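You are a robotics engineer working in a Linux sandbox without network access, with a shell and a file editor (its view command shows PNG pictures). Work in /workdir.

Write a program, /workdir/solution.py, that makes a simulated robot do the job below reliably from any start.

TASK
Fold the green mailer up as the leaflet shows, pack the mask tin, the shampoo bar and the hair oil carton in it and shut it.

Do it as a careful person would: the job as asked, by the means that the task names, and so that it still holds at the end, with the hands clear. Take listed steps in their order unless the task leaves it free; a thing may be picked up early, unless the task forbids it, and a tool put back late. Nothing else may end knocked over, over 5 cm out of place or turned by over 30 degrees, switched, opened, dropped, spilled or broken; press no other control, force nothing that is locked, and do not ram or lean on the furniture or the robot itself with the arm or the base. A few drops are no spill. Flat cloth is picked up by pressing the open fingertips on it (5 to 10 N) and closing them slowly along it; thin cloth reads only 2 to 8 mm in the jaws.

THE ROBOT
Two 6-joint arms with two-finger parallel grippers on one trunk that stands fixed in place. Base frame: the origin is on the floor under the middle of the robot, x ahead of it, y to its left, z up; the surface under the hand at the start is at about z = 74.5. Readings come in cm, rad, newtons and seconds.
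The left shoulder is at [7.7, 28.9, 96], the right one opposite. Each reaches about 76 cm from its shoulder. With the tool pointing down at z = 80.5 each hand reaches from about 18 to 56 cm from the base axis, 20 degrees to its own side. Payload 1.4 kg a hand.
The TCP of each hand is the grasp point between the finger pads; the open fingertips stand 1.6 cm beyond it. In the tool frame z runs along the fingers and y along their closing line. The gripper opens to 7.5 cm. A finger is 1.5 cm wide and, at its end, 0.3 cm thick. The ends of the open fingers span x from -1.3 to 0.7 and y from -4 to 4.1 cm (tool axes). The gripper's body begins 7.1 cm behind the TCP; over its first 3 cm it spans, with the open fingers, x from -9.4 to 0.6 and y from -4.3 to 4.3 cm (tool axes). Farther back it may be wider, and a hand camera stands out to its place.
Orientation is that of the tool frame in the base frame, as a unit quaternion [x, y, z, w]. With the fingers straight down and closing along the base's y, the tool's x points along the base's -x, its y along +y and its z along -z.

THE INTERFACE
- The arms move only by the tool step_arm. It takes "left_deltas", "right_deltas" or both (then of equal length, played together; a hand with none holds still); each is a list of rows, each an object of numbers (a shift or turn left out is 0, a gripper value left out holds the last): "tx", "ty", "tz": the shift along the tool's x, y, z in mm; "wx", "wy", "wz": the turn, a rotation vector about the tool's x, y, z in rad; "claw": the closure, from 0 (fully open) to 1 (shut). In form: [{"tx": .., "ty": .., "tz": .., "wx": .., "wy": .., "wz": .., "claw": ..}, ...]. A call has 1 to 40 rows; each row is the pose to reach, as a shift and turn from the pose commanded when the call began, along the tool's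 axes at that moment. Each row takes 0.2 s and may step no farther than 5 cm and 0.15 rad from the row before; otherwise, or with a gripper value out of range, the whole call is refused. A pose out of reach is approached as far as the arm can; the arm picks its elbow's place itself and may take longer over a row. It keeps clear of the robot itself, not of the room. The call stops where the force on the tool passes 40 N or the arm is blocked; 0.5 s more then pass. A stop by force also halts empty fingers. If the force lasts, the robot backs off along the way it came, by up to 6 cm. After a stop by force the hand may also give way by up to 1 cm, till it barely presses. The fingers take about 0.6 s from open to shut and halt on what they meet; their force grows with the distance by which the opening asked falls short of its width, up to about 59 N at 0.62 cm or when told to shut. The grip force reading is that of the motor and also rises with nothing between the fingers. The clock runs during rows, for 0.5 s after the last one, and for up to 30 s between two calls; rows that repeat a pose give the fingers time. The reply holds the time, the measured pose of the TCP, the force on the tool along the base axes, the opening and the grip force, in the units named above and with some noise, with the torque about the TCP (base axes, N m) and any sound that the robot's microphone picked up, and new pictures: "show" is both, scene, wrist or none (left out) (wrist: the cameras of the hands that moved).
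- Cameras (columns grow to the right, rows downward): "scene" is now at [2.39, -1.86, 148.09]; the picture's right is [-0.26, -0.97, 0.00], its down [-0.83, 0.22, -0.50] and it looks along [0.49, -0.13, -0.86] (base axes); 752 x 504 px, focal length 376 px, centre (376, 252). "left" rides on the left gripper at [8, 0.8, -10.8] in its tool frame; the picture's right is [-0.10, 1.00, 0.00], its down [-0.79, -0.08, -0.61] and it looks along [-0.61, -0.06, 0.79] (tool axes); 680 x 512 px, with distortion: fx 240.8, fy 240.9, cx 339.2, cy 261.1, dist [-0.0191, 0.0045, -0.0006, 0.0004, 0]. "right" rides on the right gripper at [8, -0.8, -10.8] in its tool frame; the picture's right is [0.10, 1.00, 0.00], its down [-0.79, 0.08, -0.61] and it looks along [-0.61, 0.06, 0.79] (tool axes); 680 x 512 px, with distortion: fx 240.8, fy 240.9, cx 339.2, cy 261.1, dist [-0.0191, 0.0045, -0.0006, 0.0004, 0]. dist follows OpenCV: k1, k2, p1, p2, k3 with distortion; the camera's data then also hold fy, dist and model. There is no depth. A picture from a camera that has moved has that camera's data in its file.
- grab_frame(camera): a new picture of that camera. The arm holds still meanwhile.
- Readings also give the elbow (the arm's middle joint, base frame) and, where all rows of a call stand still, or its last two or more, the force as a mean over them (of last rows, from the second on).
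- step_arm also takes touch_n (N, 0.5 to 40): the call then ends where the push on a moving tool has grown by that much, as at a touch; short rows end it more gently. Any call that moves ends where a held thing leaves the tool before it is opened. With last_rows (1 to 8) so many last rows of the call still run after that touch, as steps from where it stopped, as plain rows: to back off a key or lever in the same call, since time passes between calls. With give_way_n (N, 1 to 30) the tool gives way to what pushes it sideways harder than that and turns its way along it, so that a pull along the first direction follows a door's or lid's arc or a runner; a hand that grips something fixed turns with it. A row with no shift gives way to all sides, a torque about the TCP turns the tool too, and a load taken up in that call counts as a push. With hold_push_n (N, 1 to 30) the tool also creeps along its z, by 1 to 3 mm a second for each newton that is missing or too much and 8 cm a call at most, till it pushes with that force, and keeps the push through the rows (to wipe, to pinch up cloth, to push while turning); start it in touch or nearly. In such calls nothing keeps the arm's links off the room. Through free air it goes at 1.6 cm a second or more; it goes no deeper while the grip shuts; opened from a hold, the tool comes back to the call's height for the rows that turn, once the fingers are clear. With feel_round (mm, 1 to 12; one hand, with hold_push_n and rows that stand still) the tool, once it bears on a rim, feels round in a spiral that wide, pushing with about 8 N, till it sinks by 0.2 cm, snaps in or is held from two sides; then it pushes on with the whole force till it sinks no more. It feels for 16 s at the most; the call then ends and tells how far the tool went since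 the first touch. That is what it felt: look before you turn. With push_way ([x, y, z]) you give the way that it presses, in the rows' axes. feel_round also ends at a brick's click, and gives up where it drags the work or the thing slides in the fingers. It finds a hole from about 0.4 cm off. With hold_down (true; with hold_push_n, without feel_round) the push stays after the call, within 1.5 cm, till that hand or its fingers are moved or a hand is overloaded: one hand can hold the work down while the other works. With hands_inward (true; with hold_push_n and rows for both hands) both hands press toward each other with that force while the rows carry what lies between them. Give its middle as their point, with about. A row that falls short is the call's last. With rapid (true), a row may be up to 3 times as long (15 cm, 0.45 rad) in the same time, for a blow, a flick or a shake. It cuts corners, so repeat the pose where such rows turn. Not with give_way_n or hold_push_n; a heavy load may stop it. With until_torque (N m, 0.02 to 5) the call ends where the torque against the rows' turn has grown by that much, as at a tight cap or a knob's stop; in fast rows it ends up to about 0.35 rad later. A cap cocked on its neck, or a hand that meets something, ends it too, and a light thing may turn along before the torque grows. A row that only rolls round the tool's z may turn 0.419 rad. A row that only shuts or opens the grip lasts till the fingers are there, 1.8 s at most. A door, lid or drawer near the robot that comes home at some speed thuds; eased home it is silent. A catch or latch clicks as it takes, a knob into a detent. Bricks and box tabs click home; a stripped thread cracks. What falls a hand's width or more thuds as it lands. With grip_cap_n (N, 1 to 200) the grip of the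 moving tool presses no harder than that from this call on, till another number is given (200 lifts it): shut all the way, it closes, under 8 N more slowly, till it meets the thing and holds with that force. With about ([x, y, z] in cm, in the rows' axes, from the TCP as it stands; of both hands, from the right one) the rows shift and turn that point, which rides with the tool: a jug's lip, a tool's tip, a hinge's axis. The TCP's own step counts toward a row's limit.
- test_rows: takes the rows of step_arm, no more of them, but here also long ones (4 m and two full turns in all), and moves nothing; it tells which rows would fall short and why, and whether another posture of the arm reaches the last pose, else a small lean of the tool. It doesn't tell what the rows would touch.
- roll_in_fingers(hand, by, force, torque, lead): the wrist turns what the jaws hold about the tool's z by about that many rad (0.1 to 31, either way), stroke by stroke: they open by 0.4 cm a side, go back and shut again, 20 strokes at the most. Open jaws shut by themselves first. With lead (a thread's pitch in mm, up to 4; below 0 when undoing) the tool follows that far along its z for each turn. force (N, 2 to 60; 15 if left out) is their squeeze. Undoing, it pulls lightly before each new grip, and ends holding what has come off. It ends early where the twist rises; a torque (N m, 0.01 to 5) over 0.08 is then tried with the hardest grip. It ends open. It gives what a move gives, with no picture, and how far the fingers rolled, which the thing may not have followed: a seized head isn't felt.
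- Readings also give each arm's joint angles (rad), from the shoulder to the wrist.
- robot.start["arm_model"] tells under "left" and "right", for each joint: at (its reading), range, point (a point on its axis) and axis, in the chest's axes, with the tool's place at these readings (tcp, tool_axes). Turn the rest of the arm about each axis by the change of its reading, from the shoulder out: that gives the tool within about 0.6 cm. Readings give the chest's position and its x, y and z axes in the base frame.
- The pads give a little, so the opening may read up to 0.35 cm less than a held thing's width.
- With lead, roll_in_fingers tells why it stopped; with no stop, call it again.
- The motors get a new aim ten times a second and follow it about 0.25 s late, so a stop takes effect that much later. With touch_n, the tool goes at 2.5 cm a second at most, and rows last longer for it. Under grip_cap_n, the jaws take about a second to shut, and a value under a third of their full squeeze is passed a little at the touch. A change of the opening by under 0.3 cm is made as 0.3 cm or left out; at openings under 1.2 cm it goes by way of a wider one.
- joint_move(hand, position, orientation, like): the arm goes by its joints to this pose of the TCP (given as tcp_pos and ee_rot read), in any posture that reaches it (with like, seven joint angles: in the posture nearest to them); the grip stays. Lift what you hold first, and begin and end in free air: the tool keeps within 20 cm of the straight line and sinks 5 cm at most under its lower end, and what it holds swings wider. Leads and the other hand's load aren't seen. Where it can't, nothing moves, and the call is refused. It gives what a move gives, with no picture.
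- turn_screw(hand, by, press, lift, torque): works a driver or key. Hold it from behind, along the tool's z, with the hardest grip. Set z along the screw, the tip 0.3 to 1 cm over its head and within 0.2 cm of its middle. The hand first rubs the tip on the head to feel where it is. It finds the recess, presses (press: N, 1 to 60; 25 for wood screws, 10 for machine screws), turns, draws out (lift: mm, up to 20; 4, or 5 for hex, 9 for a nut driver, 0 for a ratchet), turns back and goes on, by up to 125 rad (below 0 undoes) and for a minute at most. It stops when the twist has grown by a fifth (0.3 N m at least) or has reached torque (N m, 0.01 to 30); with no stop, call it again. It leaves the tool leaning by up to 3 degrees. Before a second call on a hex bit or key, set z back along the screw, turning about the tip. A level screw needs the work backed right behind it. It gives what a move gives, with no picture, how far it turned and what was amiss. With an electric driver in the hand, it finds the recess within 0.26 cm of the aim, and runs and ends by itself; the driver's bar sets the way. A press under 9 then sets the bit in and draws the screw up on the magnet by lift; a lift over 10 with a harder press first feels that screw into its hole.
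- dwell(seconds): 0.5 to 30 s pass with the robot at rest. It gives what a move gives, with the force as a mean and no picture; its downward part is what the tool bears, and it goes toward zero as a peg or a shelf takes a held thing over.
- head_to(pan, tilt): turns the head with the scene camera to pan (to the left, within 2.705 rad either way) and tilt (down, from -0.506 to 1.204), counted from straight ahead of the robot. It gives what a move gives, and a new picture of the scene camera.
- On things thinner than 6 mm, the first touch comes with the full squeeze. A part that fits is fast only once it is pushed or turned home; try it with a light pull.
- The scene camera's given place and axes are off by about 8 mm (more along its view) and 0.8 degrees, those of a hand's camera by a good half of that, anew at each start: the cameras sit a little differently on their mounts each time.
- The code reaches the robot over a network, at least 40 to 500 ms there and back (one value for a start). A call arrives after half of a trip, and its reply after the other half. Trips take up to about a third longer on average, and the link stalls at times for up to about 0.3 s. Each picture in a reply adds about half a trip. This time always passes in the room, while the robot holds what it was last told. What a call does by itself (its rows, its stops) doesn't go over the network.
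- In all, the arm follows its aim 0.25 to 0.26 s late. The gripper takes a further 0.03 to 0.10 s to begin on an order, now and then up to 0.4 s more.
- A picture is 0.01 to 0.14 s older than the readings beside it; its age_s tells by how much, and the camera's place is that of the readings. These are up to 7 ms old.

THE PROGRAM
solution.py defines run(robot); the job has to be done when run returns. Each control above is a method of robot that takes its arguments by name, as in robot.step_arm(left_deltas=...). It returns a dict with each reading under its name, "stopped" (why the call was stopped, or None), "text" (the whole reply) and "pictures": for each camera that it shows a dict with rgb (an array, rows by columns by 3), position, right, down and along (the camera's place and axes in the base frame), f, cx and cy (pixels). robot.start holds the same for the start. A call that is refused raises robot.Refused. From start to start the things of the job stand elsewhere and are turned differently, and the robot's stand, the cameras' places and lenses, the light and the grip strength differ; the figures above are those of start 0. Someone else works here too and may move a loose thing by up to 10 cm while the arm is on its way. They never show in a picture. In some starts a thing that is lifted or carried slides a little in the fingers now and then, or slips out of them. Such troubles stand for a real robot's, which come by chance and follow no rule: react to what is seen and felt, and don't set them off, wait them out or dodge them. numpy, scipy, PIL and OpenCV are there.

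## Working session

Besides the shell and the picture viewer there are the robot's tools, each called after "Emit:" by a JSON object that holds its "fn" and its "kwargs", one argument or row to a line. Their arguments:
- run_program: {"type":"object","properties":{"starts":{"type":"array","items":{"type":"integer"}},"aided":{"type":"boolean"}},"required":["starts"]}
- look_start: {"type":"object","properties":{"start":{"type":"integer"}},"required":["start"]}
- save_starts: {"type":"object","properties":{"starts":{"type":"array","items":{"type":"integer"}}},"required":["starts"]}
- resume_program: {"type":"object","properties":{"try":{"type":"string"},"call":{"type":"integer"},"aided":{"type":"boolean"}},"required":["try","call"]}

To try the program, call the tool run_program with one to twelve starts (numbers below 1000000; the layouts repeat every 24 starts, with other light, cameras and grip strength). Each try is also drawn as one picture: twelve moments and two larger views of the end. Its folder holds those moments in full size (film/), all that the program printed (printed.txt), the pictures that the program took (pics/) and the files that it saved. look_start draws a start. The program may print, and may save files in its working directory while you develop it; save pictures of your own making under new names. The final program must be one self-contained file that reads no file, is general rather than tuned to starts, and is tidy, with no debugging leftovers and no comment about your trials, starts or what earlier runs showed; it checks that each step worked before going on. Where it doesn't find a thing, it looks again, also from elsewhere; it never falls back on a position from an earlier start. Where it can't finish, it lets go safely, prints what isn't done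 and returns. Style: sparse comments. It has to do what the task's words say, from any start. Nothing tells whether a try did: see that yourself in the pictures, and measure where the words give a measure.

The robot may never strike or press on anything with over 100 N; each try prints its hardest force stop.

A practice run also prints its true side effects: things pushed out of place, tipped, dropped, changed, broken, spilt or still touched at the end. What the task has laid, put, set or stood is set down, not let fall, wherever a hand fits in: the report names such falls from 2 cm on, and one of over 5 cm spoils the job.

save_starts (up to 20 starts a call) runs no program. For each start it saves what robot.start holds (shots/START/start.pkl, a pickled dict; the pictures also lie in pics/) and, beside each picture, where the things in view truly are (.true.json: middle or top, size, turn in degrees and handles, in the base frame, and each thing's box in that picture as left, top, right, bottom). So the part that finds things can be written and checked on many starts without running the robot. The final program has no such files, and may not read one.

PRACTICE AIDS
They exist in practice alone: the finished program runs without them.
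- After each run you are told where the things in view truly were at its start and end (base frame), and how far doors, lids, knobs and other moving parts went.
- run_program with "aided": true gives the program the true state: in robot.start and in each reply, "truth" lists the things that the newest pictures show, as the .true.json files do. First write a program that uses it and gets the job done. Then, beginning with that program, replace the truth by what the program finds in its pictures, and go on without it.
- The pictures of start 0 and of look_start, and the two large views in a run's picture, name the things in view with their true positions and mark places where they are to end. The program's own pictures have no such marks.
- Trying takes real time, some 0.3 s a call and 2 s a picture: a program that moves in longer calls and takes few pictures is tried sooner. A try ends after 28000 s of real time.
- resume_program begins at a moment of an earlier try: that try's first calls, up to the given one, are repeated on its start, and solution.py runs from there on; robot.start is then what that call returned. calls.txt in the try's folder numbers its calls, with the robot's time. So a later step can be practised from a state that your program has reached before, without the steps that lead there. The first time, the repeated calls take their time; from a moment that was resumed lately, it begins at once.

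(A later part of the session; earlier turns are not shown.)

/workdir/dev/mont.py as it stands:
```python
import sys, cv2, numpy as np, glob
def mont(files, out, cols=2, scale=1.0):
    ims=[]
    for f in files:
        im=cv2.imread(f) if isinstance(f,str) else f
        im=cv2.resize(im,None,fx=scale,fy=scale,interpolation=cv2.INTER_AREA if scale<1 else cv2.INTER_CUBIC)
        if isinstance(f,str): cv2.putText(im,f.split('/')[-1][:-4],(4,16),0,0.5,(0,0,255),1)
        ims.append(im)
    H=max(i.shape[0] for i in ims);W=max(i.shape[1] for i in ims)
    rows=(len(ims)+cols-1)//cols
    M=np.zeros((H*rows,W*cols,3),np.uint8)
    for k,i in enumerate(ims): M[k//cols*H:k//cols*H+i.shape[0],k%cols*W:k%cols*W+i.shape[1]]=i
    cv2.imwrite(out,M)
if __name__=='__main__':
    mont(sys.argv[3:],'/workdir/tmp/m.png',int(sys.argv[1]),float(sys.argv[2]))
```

View /workdir/tmp/m.png

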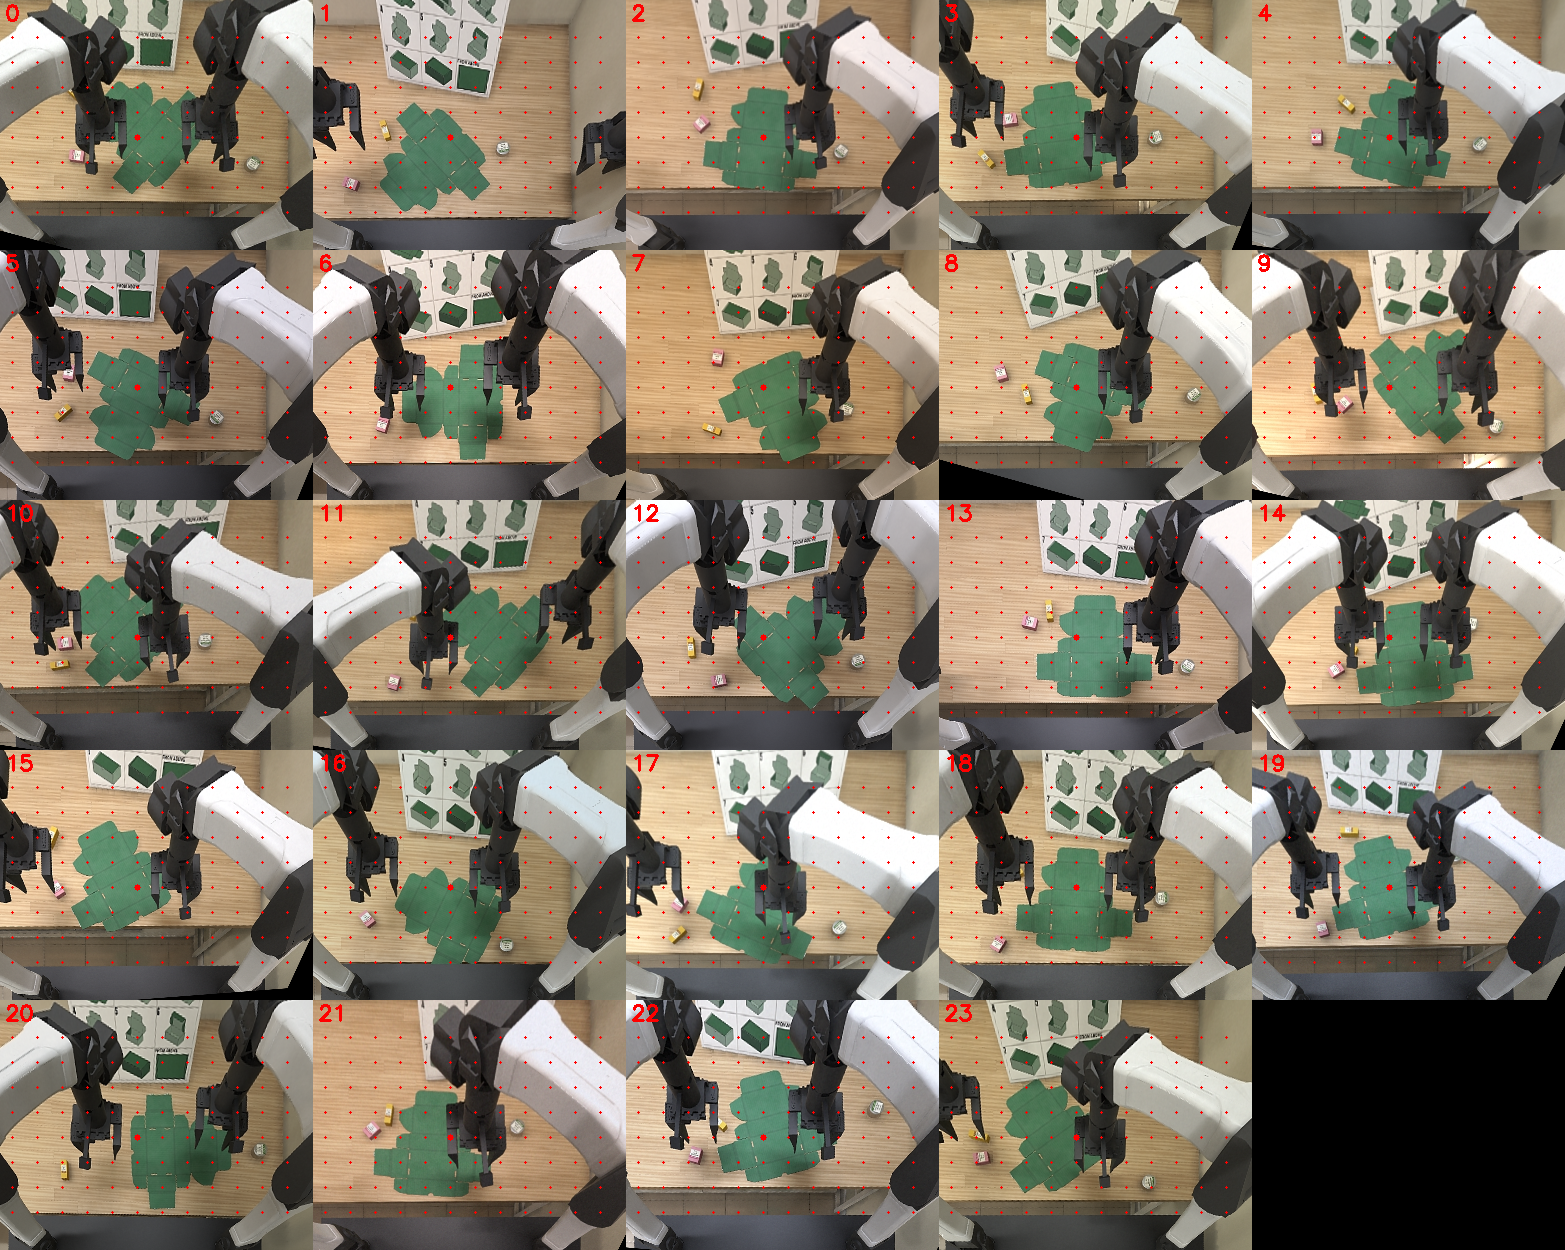

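```bash
cd /workdir
cat > dev/a_base.py <<'E'
import numpy as np
import cv2
from scipy.ndimage import gaussian_filter1d, map_coordinates
from scipy.optimize import least_squares
from scipy.spatial.transform import Rotation as Rot

# Lengths are in cm and angles in degrees, except for joint angles (rad).
HANDS = ('left', 'right')
SIDE = {'left': 1, 'right': -1}
OTHER = {'left': 'right', 'right': 'left'}
EX, EY, EZ = np.eye(3)
DOWN = np.diag([-1.0, 1.0, -1.0])
TABLE = 74.5


class Trouble(Exception):
    pass


def unit(v):
    return np.asarray(v, float) / np.linalg.norm(v)


def rot(axis, deg):
    return cv2.Rodrigues(unit(axis) * np.radians(deg))[0]


def rotvec(R):
    return Rot.from_matrix(R).as_rotvec()


def pose(p, R=None):
    T = np.eye(4)
    T[:3, 3] = p
    if R is not None:
        T[:3, :3] = R
    return T


def small(x):
    return pose(x[:3], cv2.Rodrigues(np.radians(np.asarray(x[3:6], float)))[0])


def inv(T):
    return pose(-T[:3, :3].T @ T[:3, 3], T[:3, :3].T)


def apply(T, pts):
    return np.asarray(pts, float) @ T[:3, :3].T + T[:3, 3]


def gap(A, B):
    return np.linalg.norm(A[:3, 3] - B[:3, 3]), np.degrees(np.linalg.norm(rotvec(A[:3, :3].T @ B[:3, :3])))


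def blend(A, B, s):
    w = rotvec(A[:3, :3].T @ B[:3, :3])
    return pose(A[:3, 3] + s * (B[:3, 3] - A[:3, 3]), A[:3, :3] @ cv2.Rodrigues(s * w)[0])


def shifted(T, d):
    return pose(T[:3, 3] + d, T[:3, :3])


def heading(T):
    return np.degrees(np.arctan2(T[1, 0], T[0, 0]))


def wrap(deg):
    return (deg + 180) % 360 - 180


# ---------------------------------------------------------------- kinematics

LIMITS = np.array([[-2.58, 3.01], [-1.53, 2.05], [0.035, 3.05], [-1.535, 1.535], [0.035, 3.1], [-2.059, 2.059]])
UPPER, FORE, FORE_BEND = 26.4, np.hypot(24.5, 6.0), np.arctan2(6.0, 24.5)


def joints(hand, T):
    """Joint angles for a tool pose, and the room to the nearest limit (rad; below 0 it is out of reach)."""
    s = SIDE[hand]
    w = apply(T, [-4.4, 0, -16.63]) - [6, 30 * s, 96]
    a = np.arctan2(w[1], w[0])
    R = rot(EZ, -np.degrees(a)) @ T[:3, :3]
    z = R[:, 2]
    yaw, pitch = np.arcsin(np.clip(z[1], -1, 1)), np.arctan2(-z[2], z[0])
    r, h = np.hypot(w[0], w[1]) - 2 - 7.4 * np.cos(pitch), w[2] + 7.4 * np.sin(pitch)
    d = np.hypot(r, h)
    bend = np.arccos(np.clip((d * d - UPPER ** 2 - FORE ** 2) / (2 * UPPER * FORE), -1, 1))
    q2 = np.arctan2(r, h) - np.arctan2(FORE * np.sin(bend), UPPER + FORE * np.cos(bend))
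    q3 = bend + FORE_BEND
    y = (rot(EY, np.degrees(pitch)) @ rot(EZ, np.degrees(yaw))).T @ R[:, 1]
    q = np.array([-s * a, q2, q3, pitch - q2 - q3 + np.pi / 2, np.pi / 2 + s * yaw, -s * np.arctan2(y[2], y[1])])
    return q, min((q - LIMITS[:, 0]).min(), (LIMITS[:, 1] - q).min(), (UPPER + FORE - 0.5 - d) / 10)


def chain(hand, q):
    """The tool's pose for joint angles, with a point on each joint and its axis."""
    s = SIDE[hand]
    spots = np.array([[6, 0, 96], [8, 0, 96], [8, 0, 122.4], [32.5, 0, 128.4], [39.9, 0, 128.4], [39.9, 0, 128.4]]) + [0, 30 * s, 0]
    T, points, axes = np.eye(4), [], []
    for p, a, angle in zip(spots, (-s * EZ, EY, EY, EY, s * EZ, -s * EX), q - np.array([0, 0, 1, 0, 1, 0]) * np.pi / 2):
        points.append(apply(T, p))
        axes.append(T[:3, :3] @ a)
        R = cv2.Rodrigues(a * angle)[0]
        T = T @ pose(p - R @ p, R)
    return T @ pose([56.53, 30 * s, 124], rot(EY, 90)), np.array(points), np.array(axes)


def weight_torques(hand, q):
    T, p, axes = chain(hand, q)
    centres = np.array([p[0], (p[1] + p[2]) / 2, (p[2] + p[3]) / 2, (p[3] + p[4]) / 2, p[4], apply(T, [-3.5, 0, -10])])
    kg = np.array([0, 1.4, 1.0, 0.45, 0.4, 0.7])
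    return np.array([np.cross(kg[i:] @ (centres[i:] - p[i]), -0.0981 * EZ) @ axes[i] for i in range(6)])


def read_pose(reply, hand):
    return pose(reply[hand + '_tcp_pos'], Rot.from_quat(reply[hand + '_ee_rot']).as_matrix())


class Calibration:
    """Joint offsets, sag under the arm's weight and the camera's seat: what lies between readings and truth."""
    PRIOR = np.r_[np.zeros(6), 0, 0.05, 0.05, 0.6, 0.6, 0.2, np.zeros(6)]
    SPREAD = np.r_[1, 1, 1, 3, 3, 3, 0.01, 0.06, 0.06, 0.2, 0.2, 0.1, 0.3, 0.3, 0.3, 0.3, 0.3, 0.3]

    def __init__(self, hand):
        self.hand, self.x = hand, self.PRIOR.copy()

    def slip(self, torques):
        return np.radians(self.x[:6] + self.x[6:12] * torques)

    def true(self, read):
        q = joints(self.hand, read)[0]
        return chain(self.hand, q + self.slip(weight_torques(self.hand, q)))[0]

    def order(self, true):
        q = joints(self.hand, true)[0]
        return chain(self.hand, q - self.slip(weight_torques(self.hand, q)))[0]

    def seat(self):
        return small(self.x[12:])
E
cat > dev/b_view.py <<'E'


# ---------------------------------------------------------------- pictures

class View:
    """A picture with its camera: T takes camera axes (right, down, along) into the base frame."""

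    def __init__(self, pic):
        self.rgb = np.asarray(pic['rgb'])
        U, _, V = np.linalg.svd(np.column_stack([pic['right'], pic['down'], pic['along']]))
        self.T = self.given = pose(pic['position'], U @ V)
        self.f = np.array([pic['f'], pic.get('fy', pic['f'])])
        self.c = np.array([pic['cx'], pic['cy']])
        self.dist = np.array(pic.get('dist', np.zeros(5)), float)
        im = self.rgb.astype(np.float32)
        self.green = im[..., 1] - im[..., 0]
        self.tint = self.green / (im.sum(2) + 30)

    def pixels(self, P):
        z = np.maximum(P[..., 2], 1e-3)
        x, y = np.clip(P[..., 0] / z, -2.2, 2.2), np.clip(P[..., 1] / z, -2.2, 2.2)
        k1, k2, p1, p2, k3 = self.dist
        r2 = x * x + y * y
        g = 1 + r2 * (k1 + r2 * (k2 + r2 * k3))
        return np.stack([x * g + 2 * p1 * x * y + p2 * (r2 + 2 * x * x),
                         y * g + p1 * (r2 + 2 * y * y) + 2 * p2 * x * y], -1) * self.f + self.c

    def project(self, pts):
        return self.pixels(apply(inv(self.T), pts))

    def rays(self, uv):
        K = np.array([[self.f[0], 0, self.c[0]], [0, self.f[1], self.c[1]], [0, 0, 1]])
        xy = cv2.undistortPoints(np.asarray(uv, float).reshape(-1, 1, 2), K, self.dist).reshape(-1, 2)
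        return np.c_[xy, np.ones(len(xy))] @ self.T[:3, :3].T

    def on_level(self, uv, z):
        d = self.rays(uv)
        return self.T[:3, 3] + d * ((z - self.T[2, 3]) / d[:, 2:])

    def sample(self, image, pts):
        uv = self.project(pts).astype(np.float32)
        return cv2.remap(image, uv[..., 0], uv[..., 1], cv2.INTER_LINEAR)


# ---------------------------------------------------------------- the flat blank
# Mailer frame: origin in the middle of the base panel's board, x to its right end, y to the lid, z up.

HALF_BOARD = 0.15
RIGHT_HALF = [
    [(1.2, -11.95), (9.3, -11.95)], [(9.8, -11.68), (12.14, -11.68), (14.77, -10.2), (14.77, -6.5)],
    [(14.9, -5.82), (16.0, -5.82)], [(16.9, -5.39), (23, -5.1), (23, -4.2)], [(23, -1.8), (23, 1.8)],
    [(23, 4.2), (23, 5.1), (16.9, 5.39)], [(16, 5.82), (14.9, 5.82)],
    [(14.77, 6.5), (14.77, 10.2), (12.14, 11.68), (10.3, 11.68)],
    [(10, 12.55), (11, 13.11), (12, 13.99), (13, 15.18), (14.14, 16.91), (14.14, 20.46), (9, 22.28)],
    [(8.28, 23.3), (8.28, 26.47), (8.11, 27.33), (7.62, 28.06), (6.89, 28.55), (6.03, 28.72), (0, 28.72)]]
SILHOUETTE = np.vstack([np.vstack(RIGHT_HALF), np.vstack(RIGHT_HALF)[::-1] * [-1, 1]])


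def blank_outline():
    pts, ways = [], []
    for run in RIGHT_HALF:
        for a, b in zip(np.array(run), np.array(run[1:])):
            n = int(np.ceil(np.linalg.norm(b - a) / 0.3))
            pts += list(a + (np.arange(n)[:, None] + 0.5) / n * (b - a))
            ways += [unit([(b - a)[1], (a - b)[0]])] * n
    pts, ways = np.c_[pts, np.full(len(pts), HALF_BOARD)], np.c_[ways, np.zeros(len(ways))]
    return np.r_[pts, pts * [-1, 1, 1]], np.r_[ways, ways * [-1, 1, 1]]


def outline_hits(view, C, reach):
    """Where green turns to wood across the outline, for the mailer at C in camera axes."""
    P, N = blank_outline()
    uv = view.pixels(apply(C, P))
    t = view.pixels(apply(C, P + 0.05 * np.cross(EZ, N))) - uv
    n = t[:, ::-1] * [1, -1] / (np.linalg.norm(t, axis=1, keepdims=True) + 1e-9)
    n *= np.sign(((view.pixels(apply(C, P + 0.05 * N)) - uv) * n).sum(1, keepdims=True))
    s = np.arange(-reach - 4, reach + 4.01, 0.5)
    Q = (uv[:, None] + s[None, :, None] * n[:, None]).T[::-1]
    green, tint = (map_coordinates(im, Q, order=1, cval=np.nan).T for im in (view.green, view.tint))
    drop = -gaussian_filter1d(np.nan_to_num(green), 1.5, axis=1, order=1)
    score = np.zeros_like(drop)
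    score[:, 8:-8] = (tint[:, :-16] > 0.06) & (tint[:, 16:] < -0.025)
    score *= drop * (1 - 0.5 * np.abs(s) / (reach + 4))
    i, k = np.arange(len(P)), np.clip(score.argmax(1), 1, len(s) - 2)
    a, b, c = drop[i, k - 1], drop[i, k], drop[i, k + 1]
    off = s[k] + 0.5 * np.clip(0.5 * (a - c) / (a - 2 * b + c - 1e-9), -1, 1)
    good = (score[i, k] > 1.2) & (apply(C, P)[:, 2] > 2)
    return P[good], (uv + off[:, None] * n)[good], n[good]


def fit_blank(view, M, reaches=(40, 25, 15, 8, 5, 3, 3)):
    """The flat blank's pose in camera axes, refined from M, and that fit's information matrix; or None."""
    C = inv(view.T) @ M
    for reach in reaches:
        P, hits, n = outline_hits(view, C, reach)
        if len(P) < 80:
            return None
        for _ in range(3):
            def misses(x):
                return ((view.pixels(apply(small(x) @ C, P)) - hits) * n).sum(1)
            r = misses(np.zeros(6))
            J = np.array([(misses(1e-4 * e) - r) / 1e-4 for e in np.eye(6)]).T
            w = 1 / (1 + (r / max(0.6, reach / 4)) ** 2)
            H = J.T @ (J * w[:, None])
            C = small(-np.linalg.solve(H + np.diag([1, 1, 1, 0.12, 0.12, 0.12]) * (reach / 3) ** 2, J.T @ (w * r))) @ C
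    return (C, H) if np.mean(np.abs(r) < 0.7) > 0.8 else None


def search_blank(view):
    """The flat blank's rough pose, from its silhouette at any heading; or None."""
    cell = 0.5
    ys, xs = np.meshgrid(np.arange(-75, 75, cell), np.arange(-15, 110, cell))
    tint = view.sample(view.tint, np.stack([xs, ys, np.full_like(xs, TABLE)], -1))
    votes = (tint > 0.06).astype(np.float32) - (tint < -0.04)
    half, best = 62, (0, None)
    for yaw in range(0, 360, 3):
        shape = np.zeros((2 * half + 1, 2 * half + 1), np.uint8)
        corners = SILHOUETTE @ rot(EZ, yaw)[:2, :2].T / cell + half
        cv2.fillPoly(shape, [np.round(corners[:, ::-1] * 16).astype(np.int32)], 1, shift=4)
        _, score, _, (j, i) = cv2.minMaxLoc(cv2.matchTemplate(votes, shape.astype(np.float32), cv2.TM_CCORR))
        if score / shape.sum() > best[0]:
            spot = [xs[i + half, j + half], ys[i + half, j + half], TABLE + HALF_BOARD]
            best = score / shape.sum(), pose(spot, rot(EZ, yaw))
    return best[1] if best[0] > 0.6 else None
E
cat > dev/c_arms.py <<'E'


# ---------------------------------------------------------------- moving

class Arms:
    """Both arms, moved and read in true base coordinates."""

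    def __init__(self, robot):
        self.robot, self.last = robot, robot.start
        self.cal = {h: Calibration(h) for h in HANDS}
        self.sent = {h: read_pose(robot.start, h) for h in HANDS}
        self.scene_seat = np.eye(4)

    def at(self, hand):
        return self.cal[hand].true(read_pose(self.last, hand))

    def aim(self, hand):
        return self.cal[hand].true(self.sent[hand])

    def room(self, hand, T):
        q, room = joints(hand, T)
        return room if room < 0 else joints(hand, self.cal[hand].order(T))[1]

    def look(self, camera):
        view = View(self.robot.grab_frame(camera=camera)['pictures'][camera])
        if camera == 'scene':
            view.T = view.given @ self.scene_seat
        else:
            view.read = read_pose(self.last, camera)
            view.T = self.at(camera) @ inv(view.read) @ view.given @ self.cal[camera].seat()
        return view

    def line(self, hand, goals, step=2.5, turn=7.0, start=None):
        path, A = [], self.aim(hand) if start is None else start
        for B in goals:
            d, a = gap(A, B)
            n = max(1, int(np.ceil(max(d / step, a / turn))))
            path += [blend(A, B, (k + 1) / n) for k in range(n)]
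            A = B
        return path

    def play(self, paths, claws=None, **options):
        orders = {h: [self.cal[h].order(T) for T in path] for h, path in paths.items()}
        for h in paths:
            if min(min(joints(h, T)[1], joints(h, O)[1]) for T, O in zip(paths[h], orders[h])) < -0.01:
                raise Trouble(f'a move is out of the {h} arm\'s reach')
        n = max(map(len, paths.values()))
        for first in range(0, n, 40):
            args, ends = {}, {}
            for h, order in orders.items():
                rows = []
                for k in range(first, min(n, first + 40)):
                    ends[h] = order[min(k, len(order) - 1)]
                    D = inv(self.sent[h]) @ ends[h]
                    rows.append(dict(zip(('tx', 'ty', 'tz', 'wx', 'wy', 'wz'), np.r_[D[:3, 3] * 10, rotvec(D[:3, :3])].tolist())))
                    if claws and claws.get(h) is not None:
                        rows[-1]['claw'] = float(claws[h] if np.isscalar(claws[h]) else claws[h][min(k, len(order) - 1)])
                args[h + '_deltas'] = rows
            self.last = self.robot.step_arm(**args, **options)
            if self.last['stopped']:
                self.sent.update({h: read_pose(self.last, h) for h in paths})
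                return False
            self.sent.update(ends)
        return True

    def go(self, hand, *goals, step=2.5, claw=None, **options):
        return self.play({hand: self.line(hand, goals, step)}, {hand: claw}, **options)
E
cat > dev/d_calib.py <<'E'


# ---------------------------------------------------------------- calibration on the flat blank

def lying(x, y, yaw, z=0.0):
    return pose([x, y, TABLE + HALF_BOARD + z], rot(EZ, yaw))


def solve_calibration(arms, sightings, M):
    data = []
    for hand, view, (C, H) in sightings:
        q = joints(hand, view.read)[0]
        spread = np.linalg.inv(H) * 0.6 ** 2 + np.diag([0.08] * 3 + [0.15] * 3) ** 2
        data.append((hand, q, weight_torques(hand, q), inv(view.read) @ view.given, C, np.linalg.inv(np.linalg.cholesky(spread))))

    def misses(x):
        arms.cal['left'].x, arms.cal['right'].x = x[:18], x[18:36]
        out = [(x[:36] - np.tile(Calibration.PRIOR, 2)) / np.tile(Calibration.SPREAD, 2), x[39:] / 0.1]
        for hand, q, torques, mount, C, weigh in data:
            cal = arms.cal[hand]
            E = C @ inv(lying(*x[36:])) @ chain(hand, q + cal.slip(torques))[0] @ mount @ cal.seat()
            out.append(weigh @ np.r_[E[:3, 3], np.degrees(cv2.Rodrigues(E[:3, :3])[0].ravel())])
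        return np.concatenate(out)

    start = np.r_[arms.cal['left'].x, arms.cal['right'].x, M[:2, 3], heading(M), 0]
    x = least_squares(misses, start, loss='soft_l1', f_scale=2.5, x_scale='jac').x
    worst = np.abs(misses(x)[37:]).reshape(-1, 6).max(1)
    return lying(*x[36:]), worst
E
cat > dev/x_dev.py <<'E'

import pickle
np.set_printoptions(precision=2, suppress=True, linewidth=200)
LOG = open('log.txt', 'w')
def log(*a):
    print(*a, file=LOG, flush=True)

def report(A, hand, tag='', M=None):
    D, C = A.at(hand), A.aim(hand)
    if M is not None: D, C = inv(M) @ D, inv(M) @ C
    log(tag, hand, 't', A.last['t'], 'aim', C[:3, 3], 'err', D[:3, 3] - C[:3, 3], 'rot', np.degrees(rotvec(D[:3, :3] @ C[:3, :3].T)).round(1),
        'F', A.last[hand + '_wrist_force'], 'w', A.last[hand + '_width'], A.last['stopped'] or '', [l for l in A.last['text'].split('\n') if 'sound' in l or 'hear' in l] or '')

def truth(A, tag='', cam='scene'):
    r = A.robot.grab_frame(camera=cam)
    T = r.get('truth') or []
    m = [t for t in T if t['name'] == 'green mailer']
    log('   ', tag, 'TRUE', [(t['centre'], t['yaw'], t['tilt']) for t in m], {t['name'][13:]: round(t['now']) for t in T if 'now' in t and abs(t['now']) > 0.5})
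    return T

def quick_calibrate(A, n=9):
    A.last = A.robot.head_to(pan=0, tilt=1.05)
    A.play({h: A.line(h, [pose([30, 34 * SIDE[h], 95], DOWN)]) for h in HANDS}, {h: 1 for h in HANDS})
    sv = A.look('scene')
    M = search_blank(sv); Cs = fit_blank(sv, M, (8, 5, 3, 3))[0]
    rng = np.random.default_rng(0); S = []
    for h in HANDS:
        s = SIDE[h]; k = 0
        while k < n:
            T = pose([rng.uniform(34, 52), M[1, 3] + s * rng.uniform(-6, 16), rng.uniform(82, 90)], rot(EZ, -s * rng.uniform(-40, 110)) @ rot(EY, rng.uniform(-45, 15)) @ rot(EX, rng.uniform(-30, 30)) @ DOWN)
            if min(A.room(h, P) for P in A.line(h, [T])) < 0.1: continue
            A.go(h, T); v = A.look(h); f = fit_blank(v, M)
            if f: S.append((h, v, f)); k += 1
            else: log('no fit')
        A.go(h, pose([36, 20 * s, 92], DOWN), pose([30, 34 * s, 95], DOWN))
    M, worst = solve_calibration(A, S, M)
    A.scene_seat = inv(sv.given) @ M @ inv(Cs)
    log('calib', M[:3, 3], heading(M), worst, '\n', A.cal['left'].x, '\n', A.cal['right'].x)
    return M

def save(A, name, **more):
    pickle.dump(dict(cal={h: A.cal[h].x for h in HANDS}, sent=A.sent, seat=A.scene_seat, t=A.last['t'], **more), open(name + '.pkl', 'wb'))
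    log('saved', name, 't', A.last['t'])

def load(A, path):
    d = pickle.load(open('/workdir/runs/' + path + '.pkl', 'rb'))
    for h in HANDS: A.cal[h].x = d['cal'][h]
    A.sent, A.scene_seat = d['sent'], d['seat']
    return d
E
cat > dev/e1.py <<'E'

def run(robot):
    A = Arms(robot)
    M = quick_calibrate(A)
    save(A, 'cal', M=M)
    out = []
    A.go('right', pose([38, -14, 90], rot(EZ, 90) @ rot(EY, -60) @ DOWN), claw=0)
    for yaw, claw in ((0, 1), (-90, 1), (-90, 0.5), (-45, 0.5), (0, 0), (-135, 0)):
        T = pose([38, -3, 80], rot(EZ, yaw) @ DOWN)
        A.go('left', shifted(T, [0, 8, 4]), T, claw=claw)
        out.append((A.look('right'), A.at('left'), A.last['left_width'], A.look('left')))
    pickle.dump([(dict(vars(v)), T, w, dict(vars(u))) for v, T, w, u in out], open('fing.pkl', 'wb'))
E
cat > mk.sh <<'E'
#!/bin/sh
cd /workdir; cat dev/[a-w]_*.py dev/x_dev.py dev/$1.py > solution.py
E
chmod +x mk.sh; ./mk.sh e1; rm dev/base.py dev/cam.py dev/arms0.py dev/flatfit.py
```

```text
(no output)
```

Emit:
{"fn": "run_program", "kwargs": {
  "starts": [13],
  "aided": true
}}

```text
start 13: the program ran to its end; ended at 114 s after 60 calls; force stops 0; side effects: none; picture: runs/007_start13/film.png
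truly, at the start (base frame, cm): green mailer middle [38.9, -7.1, 74.6], turned -90.0 degrees; mask tin middle [38.2, -43.1, 75.7], turned 57.0 degrees; green mailer inside top [39.3, -7.1, 74.8], turned -90.0 degrees; shampoo bar middle [55.9, 18.4, 75.5], turned -15.0 degrees; hair oil carton middle [60.5, 10.7, 75.6], turned 95.0 degrees; green mailer right front ear middle [30.2, -19.0, 74.6], turned to -0.0 degrees (shut 90.0, open 0.0); green mailer right outer wall middle [38.8, -20.1, 74.6], turned to -0.0 degrees (shut 90.0, open 0.0); green mailer front wall middle [30.1, -7.0, 74.6], turned to 0.0 degrees (shut 90.0, open 0.0); green mailer right wall top middle [38.8, -23.6, 74.6], turned to 0.0 degrees (shut 90.0, open 0.0); green mailer right inner wall middle [38.7, -27.0, 74.6], turned to 0.0 degrees (shut 90.0, open 0.0); green mailer right back ear middle [47.5, -19.2, 74.6], turned to 0.0 degrees (shut 90.0, open 0.0); green mailer back wall middle [47.7, -7.2, 74.6], turned to -0.0 degrees (shut 90.0, open 0.0); green mailer left front ear middle [30.4, 5.0, 74.6], turned to -0.0 degrees (shut 90.0, open 0.0); green mailer left outer wall middle [39.0, 5.9, 74.6], turned to -0.0 degrees (shut 90.0, open 0.0); green mailer right lid wing middle [56.3, -18.3, 74.6], turned to 0.0 degrees (shut 90.0, open 0.0); green mailer left wall top middle [39.1, 9.4, 74.6], turned to 0.0 degrees (shut 90.0, open 0.0)
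truly, at the end (base frame, cm): green mailer middle [38.9, -7.1, 74.6], turned -90.0 degrees; mask tin middle [38.2, -43.1, 75.7], turned 57.0 degrees; green mailer inside top [39.3, -7.1, 74.8], turned -90.0 degrees; shampoo bar middle [55.9, 18.4, 75.5], turned -15.0 degrees; hair oil carton middle [60.5, 10.7, 75.6], turned 95.0 degrees; green mailer left outer wall middle [39.0, 5.9, 74.6], turned to -0.0 degrees (shut 90.0, open 0.0); green mailer left wall top middle [39.1, 9.4, 74.6], turned to 0.0 degrees (shut 90.0, open 0.0); green mailer left back ear middle [47.7, 4.8, 74.6], turned to 0.0 degrees (shut 90.0, open 0.0); green mailer left front ear middle [30.4, 5.0, 74.6], turned to -0.0 degrees (shut 90.0, open 0.0); green mailer back wall middle [47.7, -7.2, 74.6], turned to -0.0 degrees (shut 90.0, open 0.0); green mailer front wall middle [30.1, -7.0, 74.6], turned to 0.0 degrees (shut 90.0, open 0.0); green mailer left inner wall middle [39.1, 12.8, 74.6], turned to 0.0 degrees (shut 90.0, open 0.0); green mailer right outer wall middle [38.8, -20.1, 74.6], turned to -0.0 degrees (shut 90.0, open 0.0); green mailer right back ear middle [47.5, -19.2, 74.6], turned to 0.0 degrees (shut 90.0, open 0.0); green mailer right wall top middle [38.8, -23.6, 74.6], turned to 0.0 degrees (shut 90.0, open 0.0); green mailer right front ear middle [30.2, -19.0, 74.6], turned to -0.0 degrees (shut 90.0, open 0.0)
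truly, parts that move: green mailer right front ear turns from 90 (shut) to 0 (open) degrees: -0 at the start, -0 to -0 on the way, -0 at the end; green mailer right outer wall turns from 90 (shut) to 0 (open) degrees: -0 at the start, -0 to -0 on the way, -0 at the end; green mailer front wall turns from 90 (shut) to 0 (open) degrees: 0 at the start, 0 to 0 on the way, 0 at the end; green mailer right wall top turns from 90 (shut) to 0 (open) degrees: 0 at the start, 0 to 0 on the way, 0 at the end; green mailer right inner wall turns from 90 (shut) to 0 (open) degrees: 0 at the start, 0 to 0 on the way, 0 at the end; green mailer right back ear turns from 90 (shut) to 0 (open) degrees: 0 at the start, 0 to 0 on the way, 0 at the end; green mailer back wall turns from 90 (shut) to 0 (open) degrees: -0 at the start, -0 to -0 on the way, -0 at the end; green mailer left front ear turns from 90 (shut) to 0 (open) degrees: -0 at the start, -0 to -0 on the way, -0 at the end
```

```bash
cd /workdir; cat runs/007_start13/log.txt; cat > dev/lib.py <<'E'
import glob, pickle, sys
for f in sorted(glob.glob('/workdir/dev/[a-w]_*.py')): exec(compile(open(f).read(), f, 'exec'))
sys.path.insert(0, '/workdir/dev')
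from mont import mont
np.set_printoptions(precision=2, suppress=True, linewidth=200)
def unview(d):
    v = View.__new__(View); v.__dict__.update(d); return v
E
cat > tmp/fing.py <<'E'
exec(open('dev/lib.py').read())
ims=[]
for v,T,w,u in pickle.load(open('runs/007_start13/fing.pkl','rb')):
    v=unview(v); c=apply(inv(T),v.T[:3,3]); print(c,w)
    a,b=np.meshgrid(np.arange(-10,6,1/30),np.arange(-13,3,1/30))
    side=abs(c[1])>abs(c[0])
    P=np.stack([a,0*a,b],-1) if side else np.stack([0*a,a+2,b],-1)
    im=v.sample(v.rgb[...,::-1],apply(T,P)); im=(255*(im/255)**0.6).astype(np.uint8)
    for x in range(-10,6):
        for z in range(-13,3): cv2.circle(im,((x+10)*30,(z+13)*30),3 if (z==0 and x==(0 if side else -2)) else 1,(0,0,255),-1)
    ims.append(im)
mont(ims,'tmp/m.png',3,1)
E
python3 tmp/fing.py
```

```text
calib [37.85 -7.71 74.7 ] -91.64527253387571 [1.73 1.16 0.73 2.06 2.08 1.47 0.73 2.08 0.71 0.94 0.89 1.3  1.09 1.57 1.09 1.33 0.72 1.1 ] 
 [ 0.91 -0.86 -0.21  0.59 -0.4  -2.12  0.    0.08  0.05  0.52  0.47  0.2  -0.48 -0.3   0.57  0.06  0.12  0.25] 
 [-0.82 -0.79  0.56  2.65  1.26  0.58 -0.    0.04  0.06  0.47  0.62  0.21  0.09 -0.13  0.37  0.21  0.12  0.06]
saved cal t 73.0
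[ -0.78 -24.15  -8.13] 0.0
[-26.45   0.61  -7.03] 0.0
[-26.56   0.39  -7.15] 3.8
[-19.29 -18.24  -7.  ] 3.8
[ -0.7  -26.54  -7.23] 7.51
[-18.46  19.2   -7.07] 7.51
```

View /workdir/tmp/m.png

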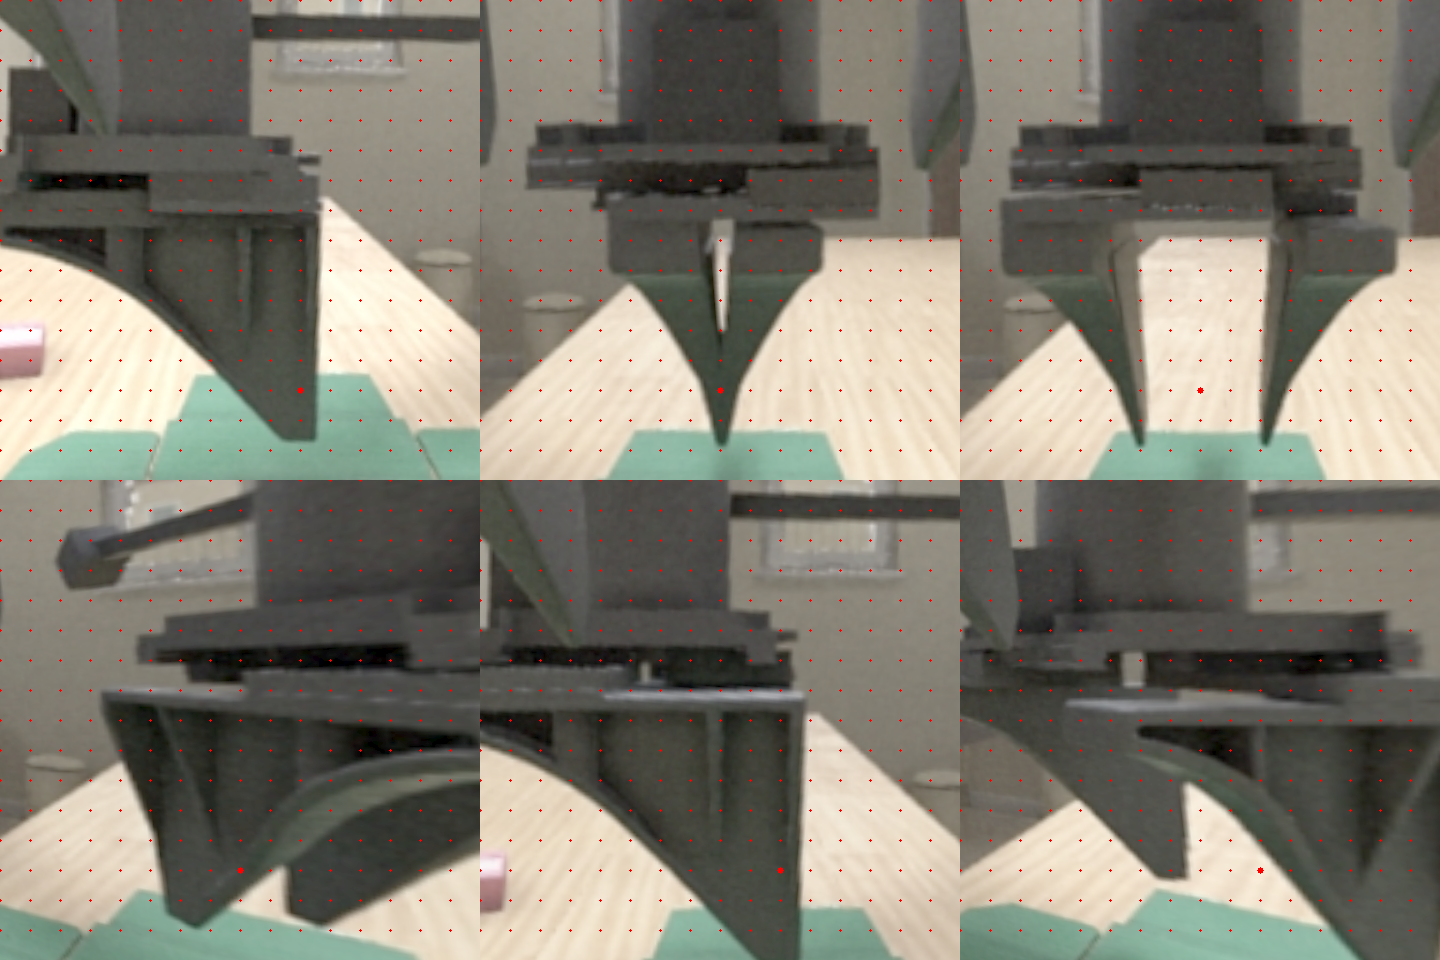

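```bash
cd /workdir
grep -n " 73.0 s" runs/007_start13/calls.txt; cat >> dev/c_arms.py <<'E'


TIP = 1.65


def tool(tip, z, x, finger=0.0):
    """The tool pose with fingers along z and camera toward x that puts a fingertip (at y = finger) on a point."""
    z = unit(z)
    x = unit(x - z * np.dot(x, z))
    R = np.column_stack([x, np.cross(z, x), z])
    return pose(tip - R @ [0, finger, TIP], R)
E
cat > dev/e1.py <<'E'

def run(robot):
    A = Arms(robot)
    M = load(A, '007_start13/cal')['M']
    H = lambda z: M @ tool(np.array([0, 0, z]), -EZ, np.array([0, -1., 0]))
    A.go('right', H(12), H(2), claw=0)
    for z in (0.8, 0.5, 0.3, 0.1, -0.1, -0.3, -0.6, -0.9):
        A.go('right', H(z)); report(A, 'right', f'z {z}', M)
    for tilt in (55, 35, 15):
        z = np.array([np.sin(np.radians(tilt)), 0, -np.cos(np.radians(tilt))])
        def P(x, h):
            T = tool(np.array([x, 0, h]), z, -EY, 1.5)
            if T[2, 1] > 0: T = tool(np.array([x, 0, h]), z, -EY, -1.5)
            return M @ T
        A.go('left', P(-24.5, 8), P(-24.5, 1), claw=0.6)
        for h in (0.4, 0.1, -0.2, -0.4):
            A.go('left', P(-24.5, h)); report(A, 'left', f'h {h}', M)
        for x in (-23.5, -23, -22.6, -22.2):
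            A.go('left', P(x, -0.3), step=0.25); report(A, 'left', f'x {x}', M)
        truth(A, 'pushed', 'left')
        for h in (0.3, 1, 2, 3):
            A.go('left', P(-22.2 + h * h / 20, h), step=0.25); report(A, 'left', f'up {h}', M); truth(A, 'up', 'left')
        A.go('left', P(-26, 4))
        truth(A, 'off', 'left')
E
./mk.sh e1
```

```text
41:41 73.0 s step_arm
```

Emit:
{"fn": "resume_program", "kwargs": {
  "try": "007_start13",
  "call": 41,
  "aided": true
}}

```text
start 13: the program ran to its end; ended at 148 s after 69 calls; force stops 0; side effects: mailer is still touched; picture: runs/008_start13/film.png
truly, at the start (base frame, cm): green mailer middle [38.9, -7.1, 74.6], turned -90.0 degrees; mask tin middle [38.2, -43.1, 75.7], turned 57.0 degrees; green mailer inside top [39.3, -7.1, 74.8], turned -90.0 degrees; shampoo bar middle [55.9, 18.4, 75.5], turned -15.0 degrees; hair oil carton middle [60.5, 10.7, 75.6], turned 95.0 degrees; green mailer right front ear middle [30.2, -19.0, 74.6], turned to -0.0 degrees (shut 90.0, open 0.0); green mailer right outer wall middle [38.8, -20.1, 74.6], turned to -0.0 degrees (shut 90.0, open 0.0); green mailer front wall middle [30.1, -7.0, 74.6], turned to 0.0 degrees (shut 90.0, open 0.0); green mailer right wall top middle [38.8, -23.6, 74.6], turned to 0.0 degrees (shut 90.0, open 0.0); green mailer right inner wall middle [38.7, -27.0, 74.6], turned to 0.0 degrees (shut 90.0, open 0.0); green mailer right back ear middle [47.5, -19.2, 74.6], turned to 0.0 degrees (shut 90.0, open 0.0); green mailer back wall middle [47.7, -7.2, 74.6], turned to -0.0 degrees (shut 90.0, open 0.0); green mailer left front ear middle [30.4, 5.0, 74.6], turned to -0.0 degrees (shut 90.0, open 0.0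); green mailer left outer wall middle [39.0, 5.9, 74.6], turned to -0.0 degrees (shut 90.0, open 0.0); green mailer right lid wing middle [56.3, -18.3, 74.6], turned to 0.0 degrees (shut 90.0, open 0.0); green mailer left wall top middle [39.1, 9.4, 74.6], turned to 0.0 degrees (shut 90.0, open 0.0)
truly, at the end (base frame, cm): green mailer middle [38.9, -7.1, 74.6], turned -90.0 degrees; green mailer inside top [39.3, -7.1, 74.8], turned -90.0 degrees; shampoo bar middle [55.9, 18.4, 75.5], turned -15.0 degrees; hair oil carton middle [60.5, 10.7, 75.6], turned 95.0 degrees; green mailer left inner wall middle [39.1, 12.8, 74.8], turned to 1.1 degrees (shut 90.0, open 0.0); green mailer back wall middle [47.7, -7.2, 74.6], turned to 0.0 degrees (shut 90.0, open 0.0); green mailer front wall middle [30.1, -7.0, 74.7], turned to 0.0 degrees (shut 90.0, open 0.0); green mailer left wall top middle [39.1, 9.4, 74.7], turned to 1.2 degrees (shut 90.0, open 0.0); green mailer right outer wall middle [38.8, -20.1, 74.6], turned to 0.0 degrees (shut 90.0, open 0.0); green mailer left outer wall middle [39.0, 5.9, 74.7], turned to 0.1 degrees (shut 90.0, open 0.0); green mailer right back ear middle [47.5, -19.1, 74.7], turned to 0.0 degrees (shut 90.0, open 0.0); green mailer left back ear middle [47.7, 4.8, 74.6], turned to 0.0 degrees (shut 90.0, open 0.0); green mailer right front ear middle [30.2, -19.0, 74.7], turned to 0.0 degrees (shut 90.0, open 0.0); green mailer left front ear middle [30.4, 5.0, 74.7], turned to 0.0 degrees (shut 90.0, open 0.0); green mailer right wall top middle [38.8, -23.6, 74.6], turned to -0.0 degrees (shut 90.0, open 0.0); green mailer lid middle [56.4, -7.2, 74.6], turned to -0.0 degrees (shut 90.0, open 0.0)
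truly, parts that move: green mailer right front ear turns from 90 (shut) to 0 (open) degrees: -0 at the start, -0 to -0 on the way, 0 at the end; green mailer right outer wall turns from 90 (shut) to 0 (open) degrees: -0 at the start, -0 to -0 on the way, 0 at the end; green mailer front wall turns from 90 (shut) to 0 (open) degrees: 0 at the start, 0 to 0 on the way, 0 at the end; green mailer right wall top turns from 90 (shut) to 0 (open) degrees: 0 at the start, 0 to 0 on the way, -0 at the end; green mailer right inner wall turns from 90 (shut) to 0 (open) degrees: 0 at the start, 0 to 0 on the way, 0 at the end; green mailer right back ear turns from 90 (shut) to 0 (open) degrees: 0 at the start, 0 to 0 on the way, 0 at the end; green mailer back wall turns from 90 (shut) to 0 (open) degrees: -0 at the start, -0 to -0 on the way, 0 at the end; green mailer left front ear turns from 90 (shut) to 0 (open) degrees: -0 at the start, -0 to -0 on the way, 0 at the end
```

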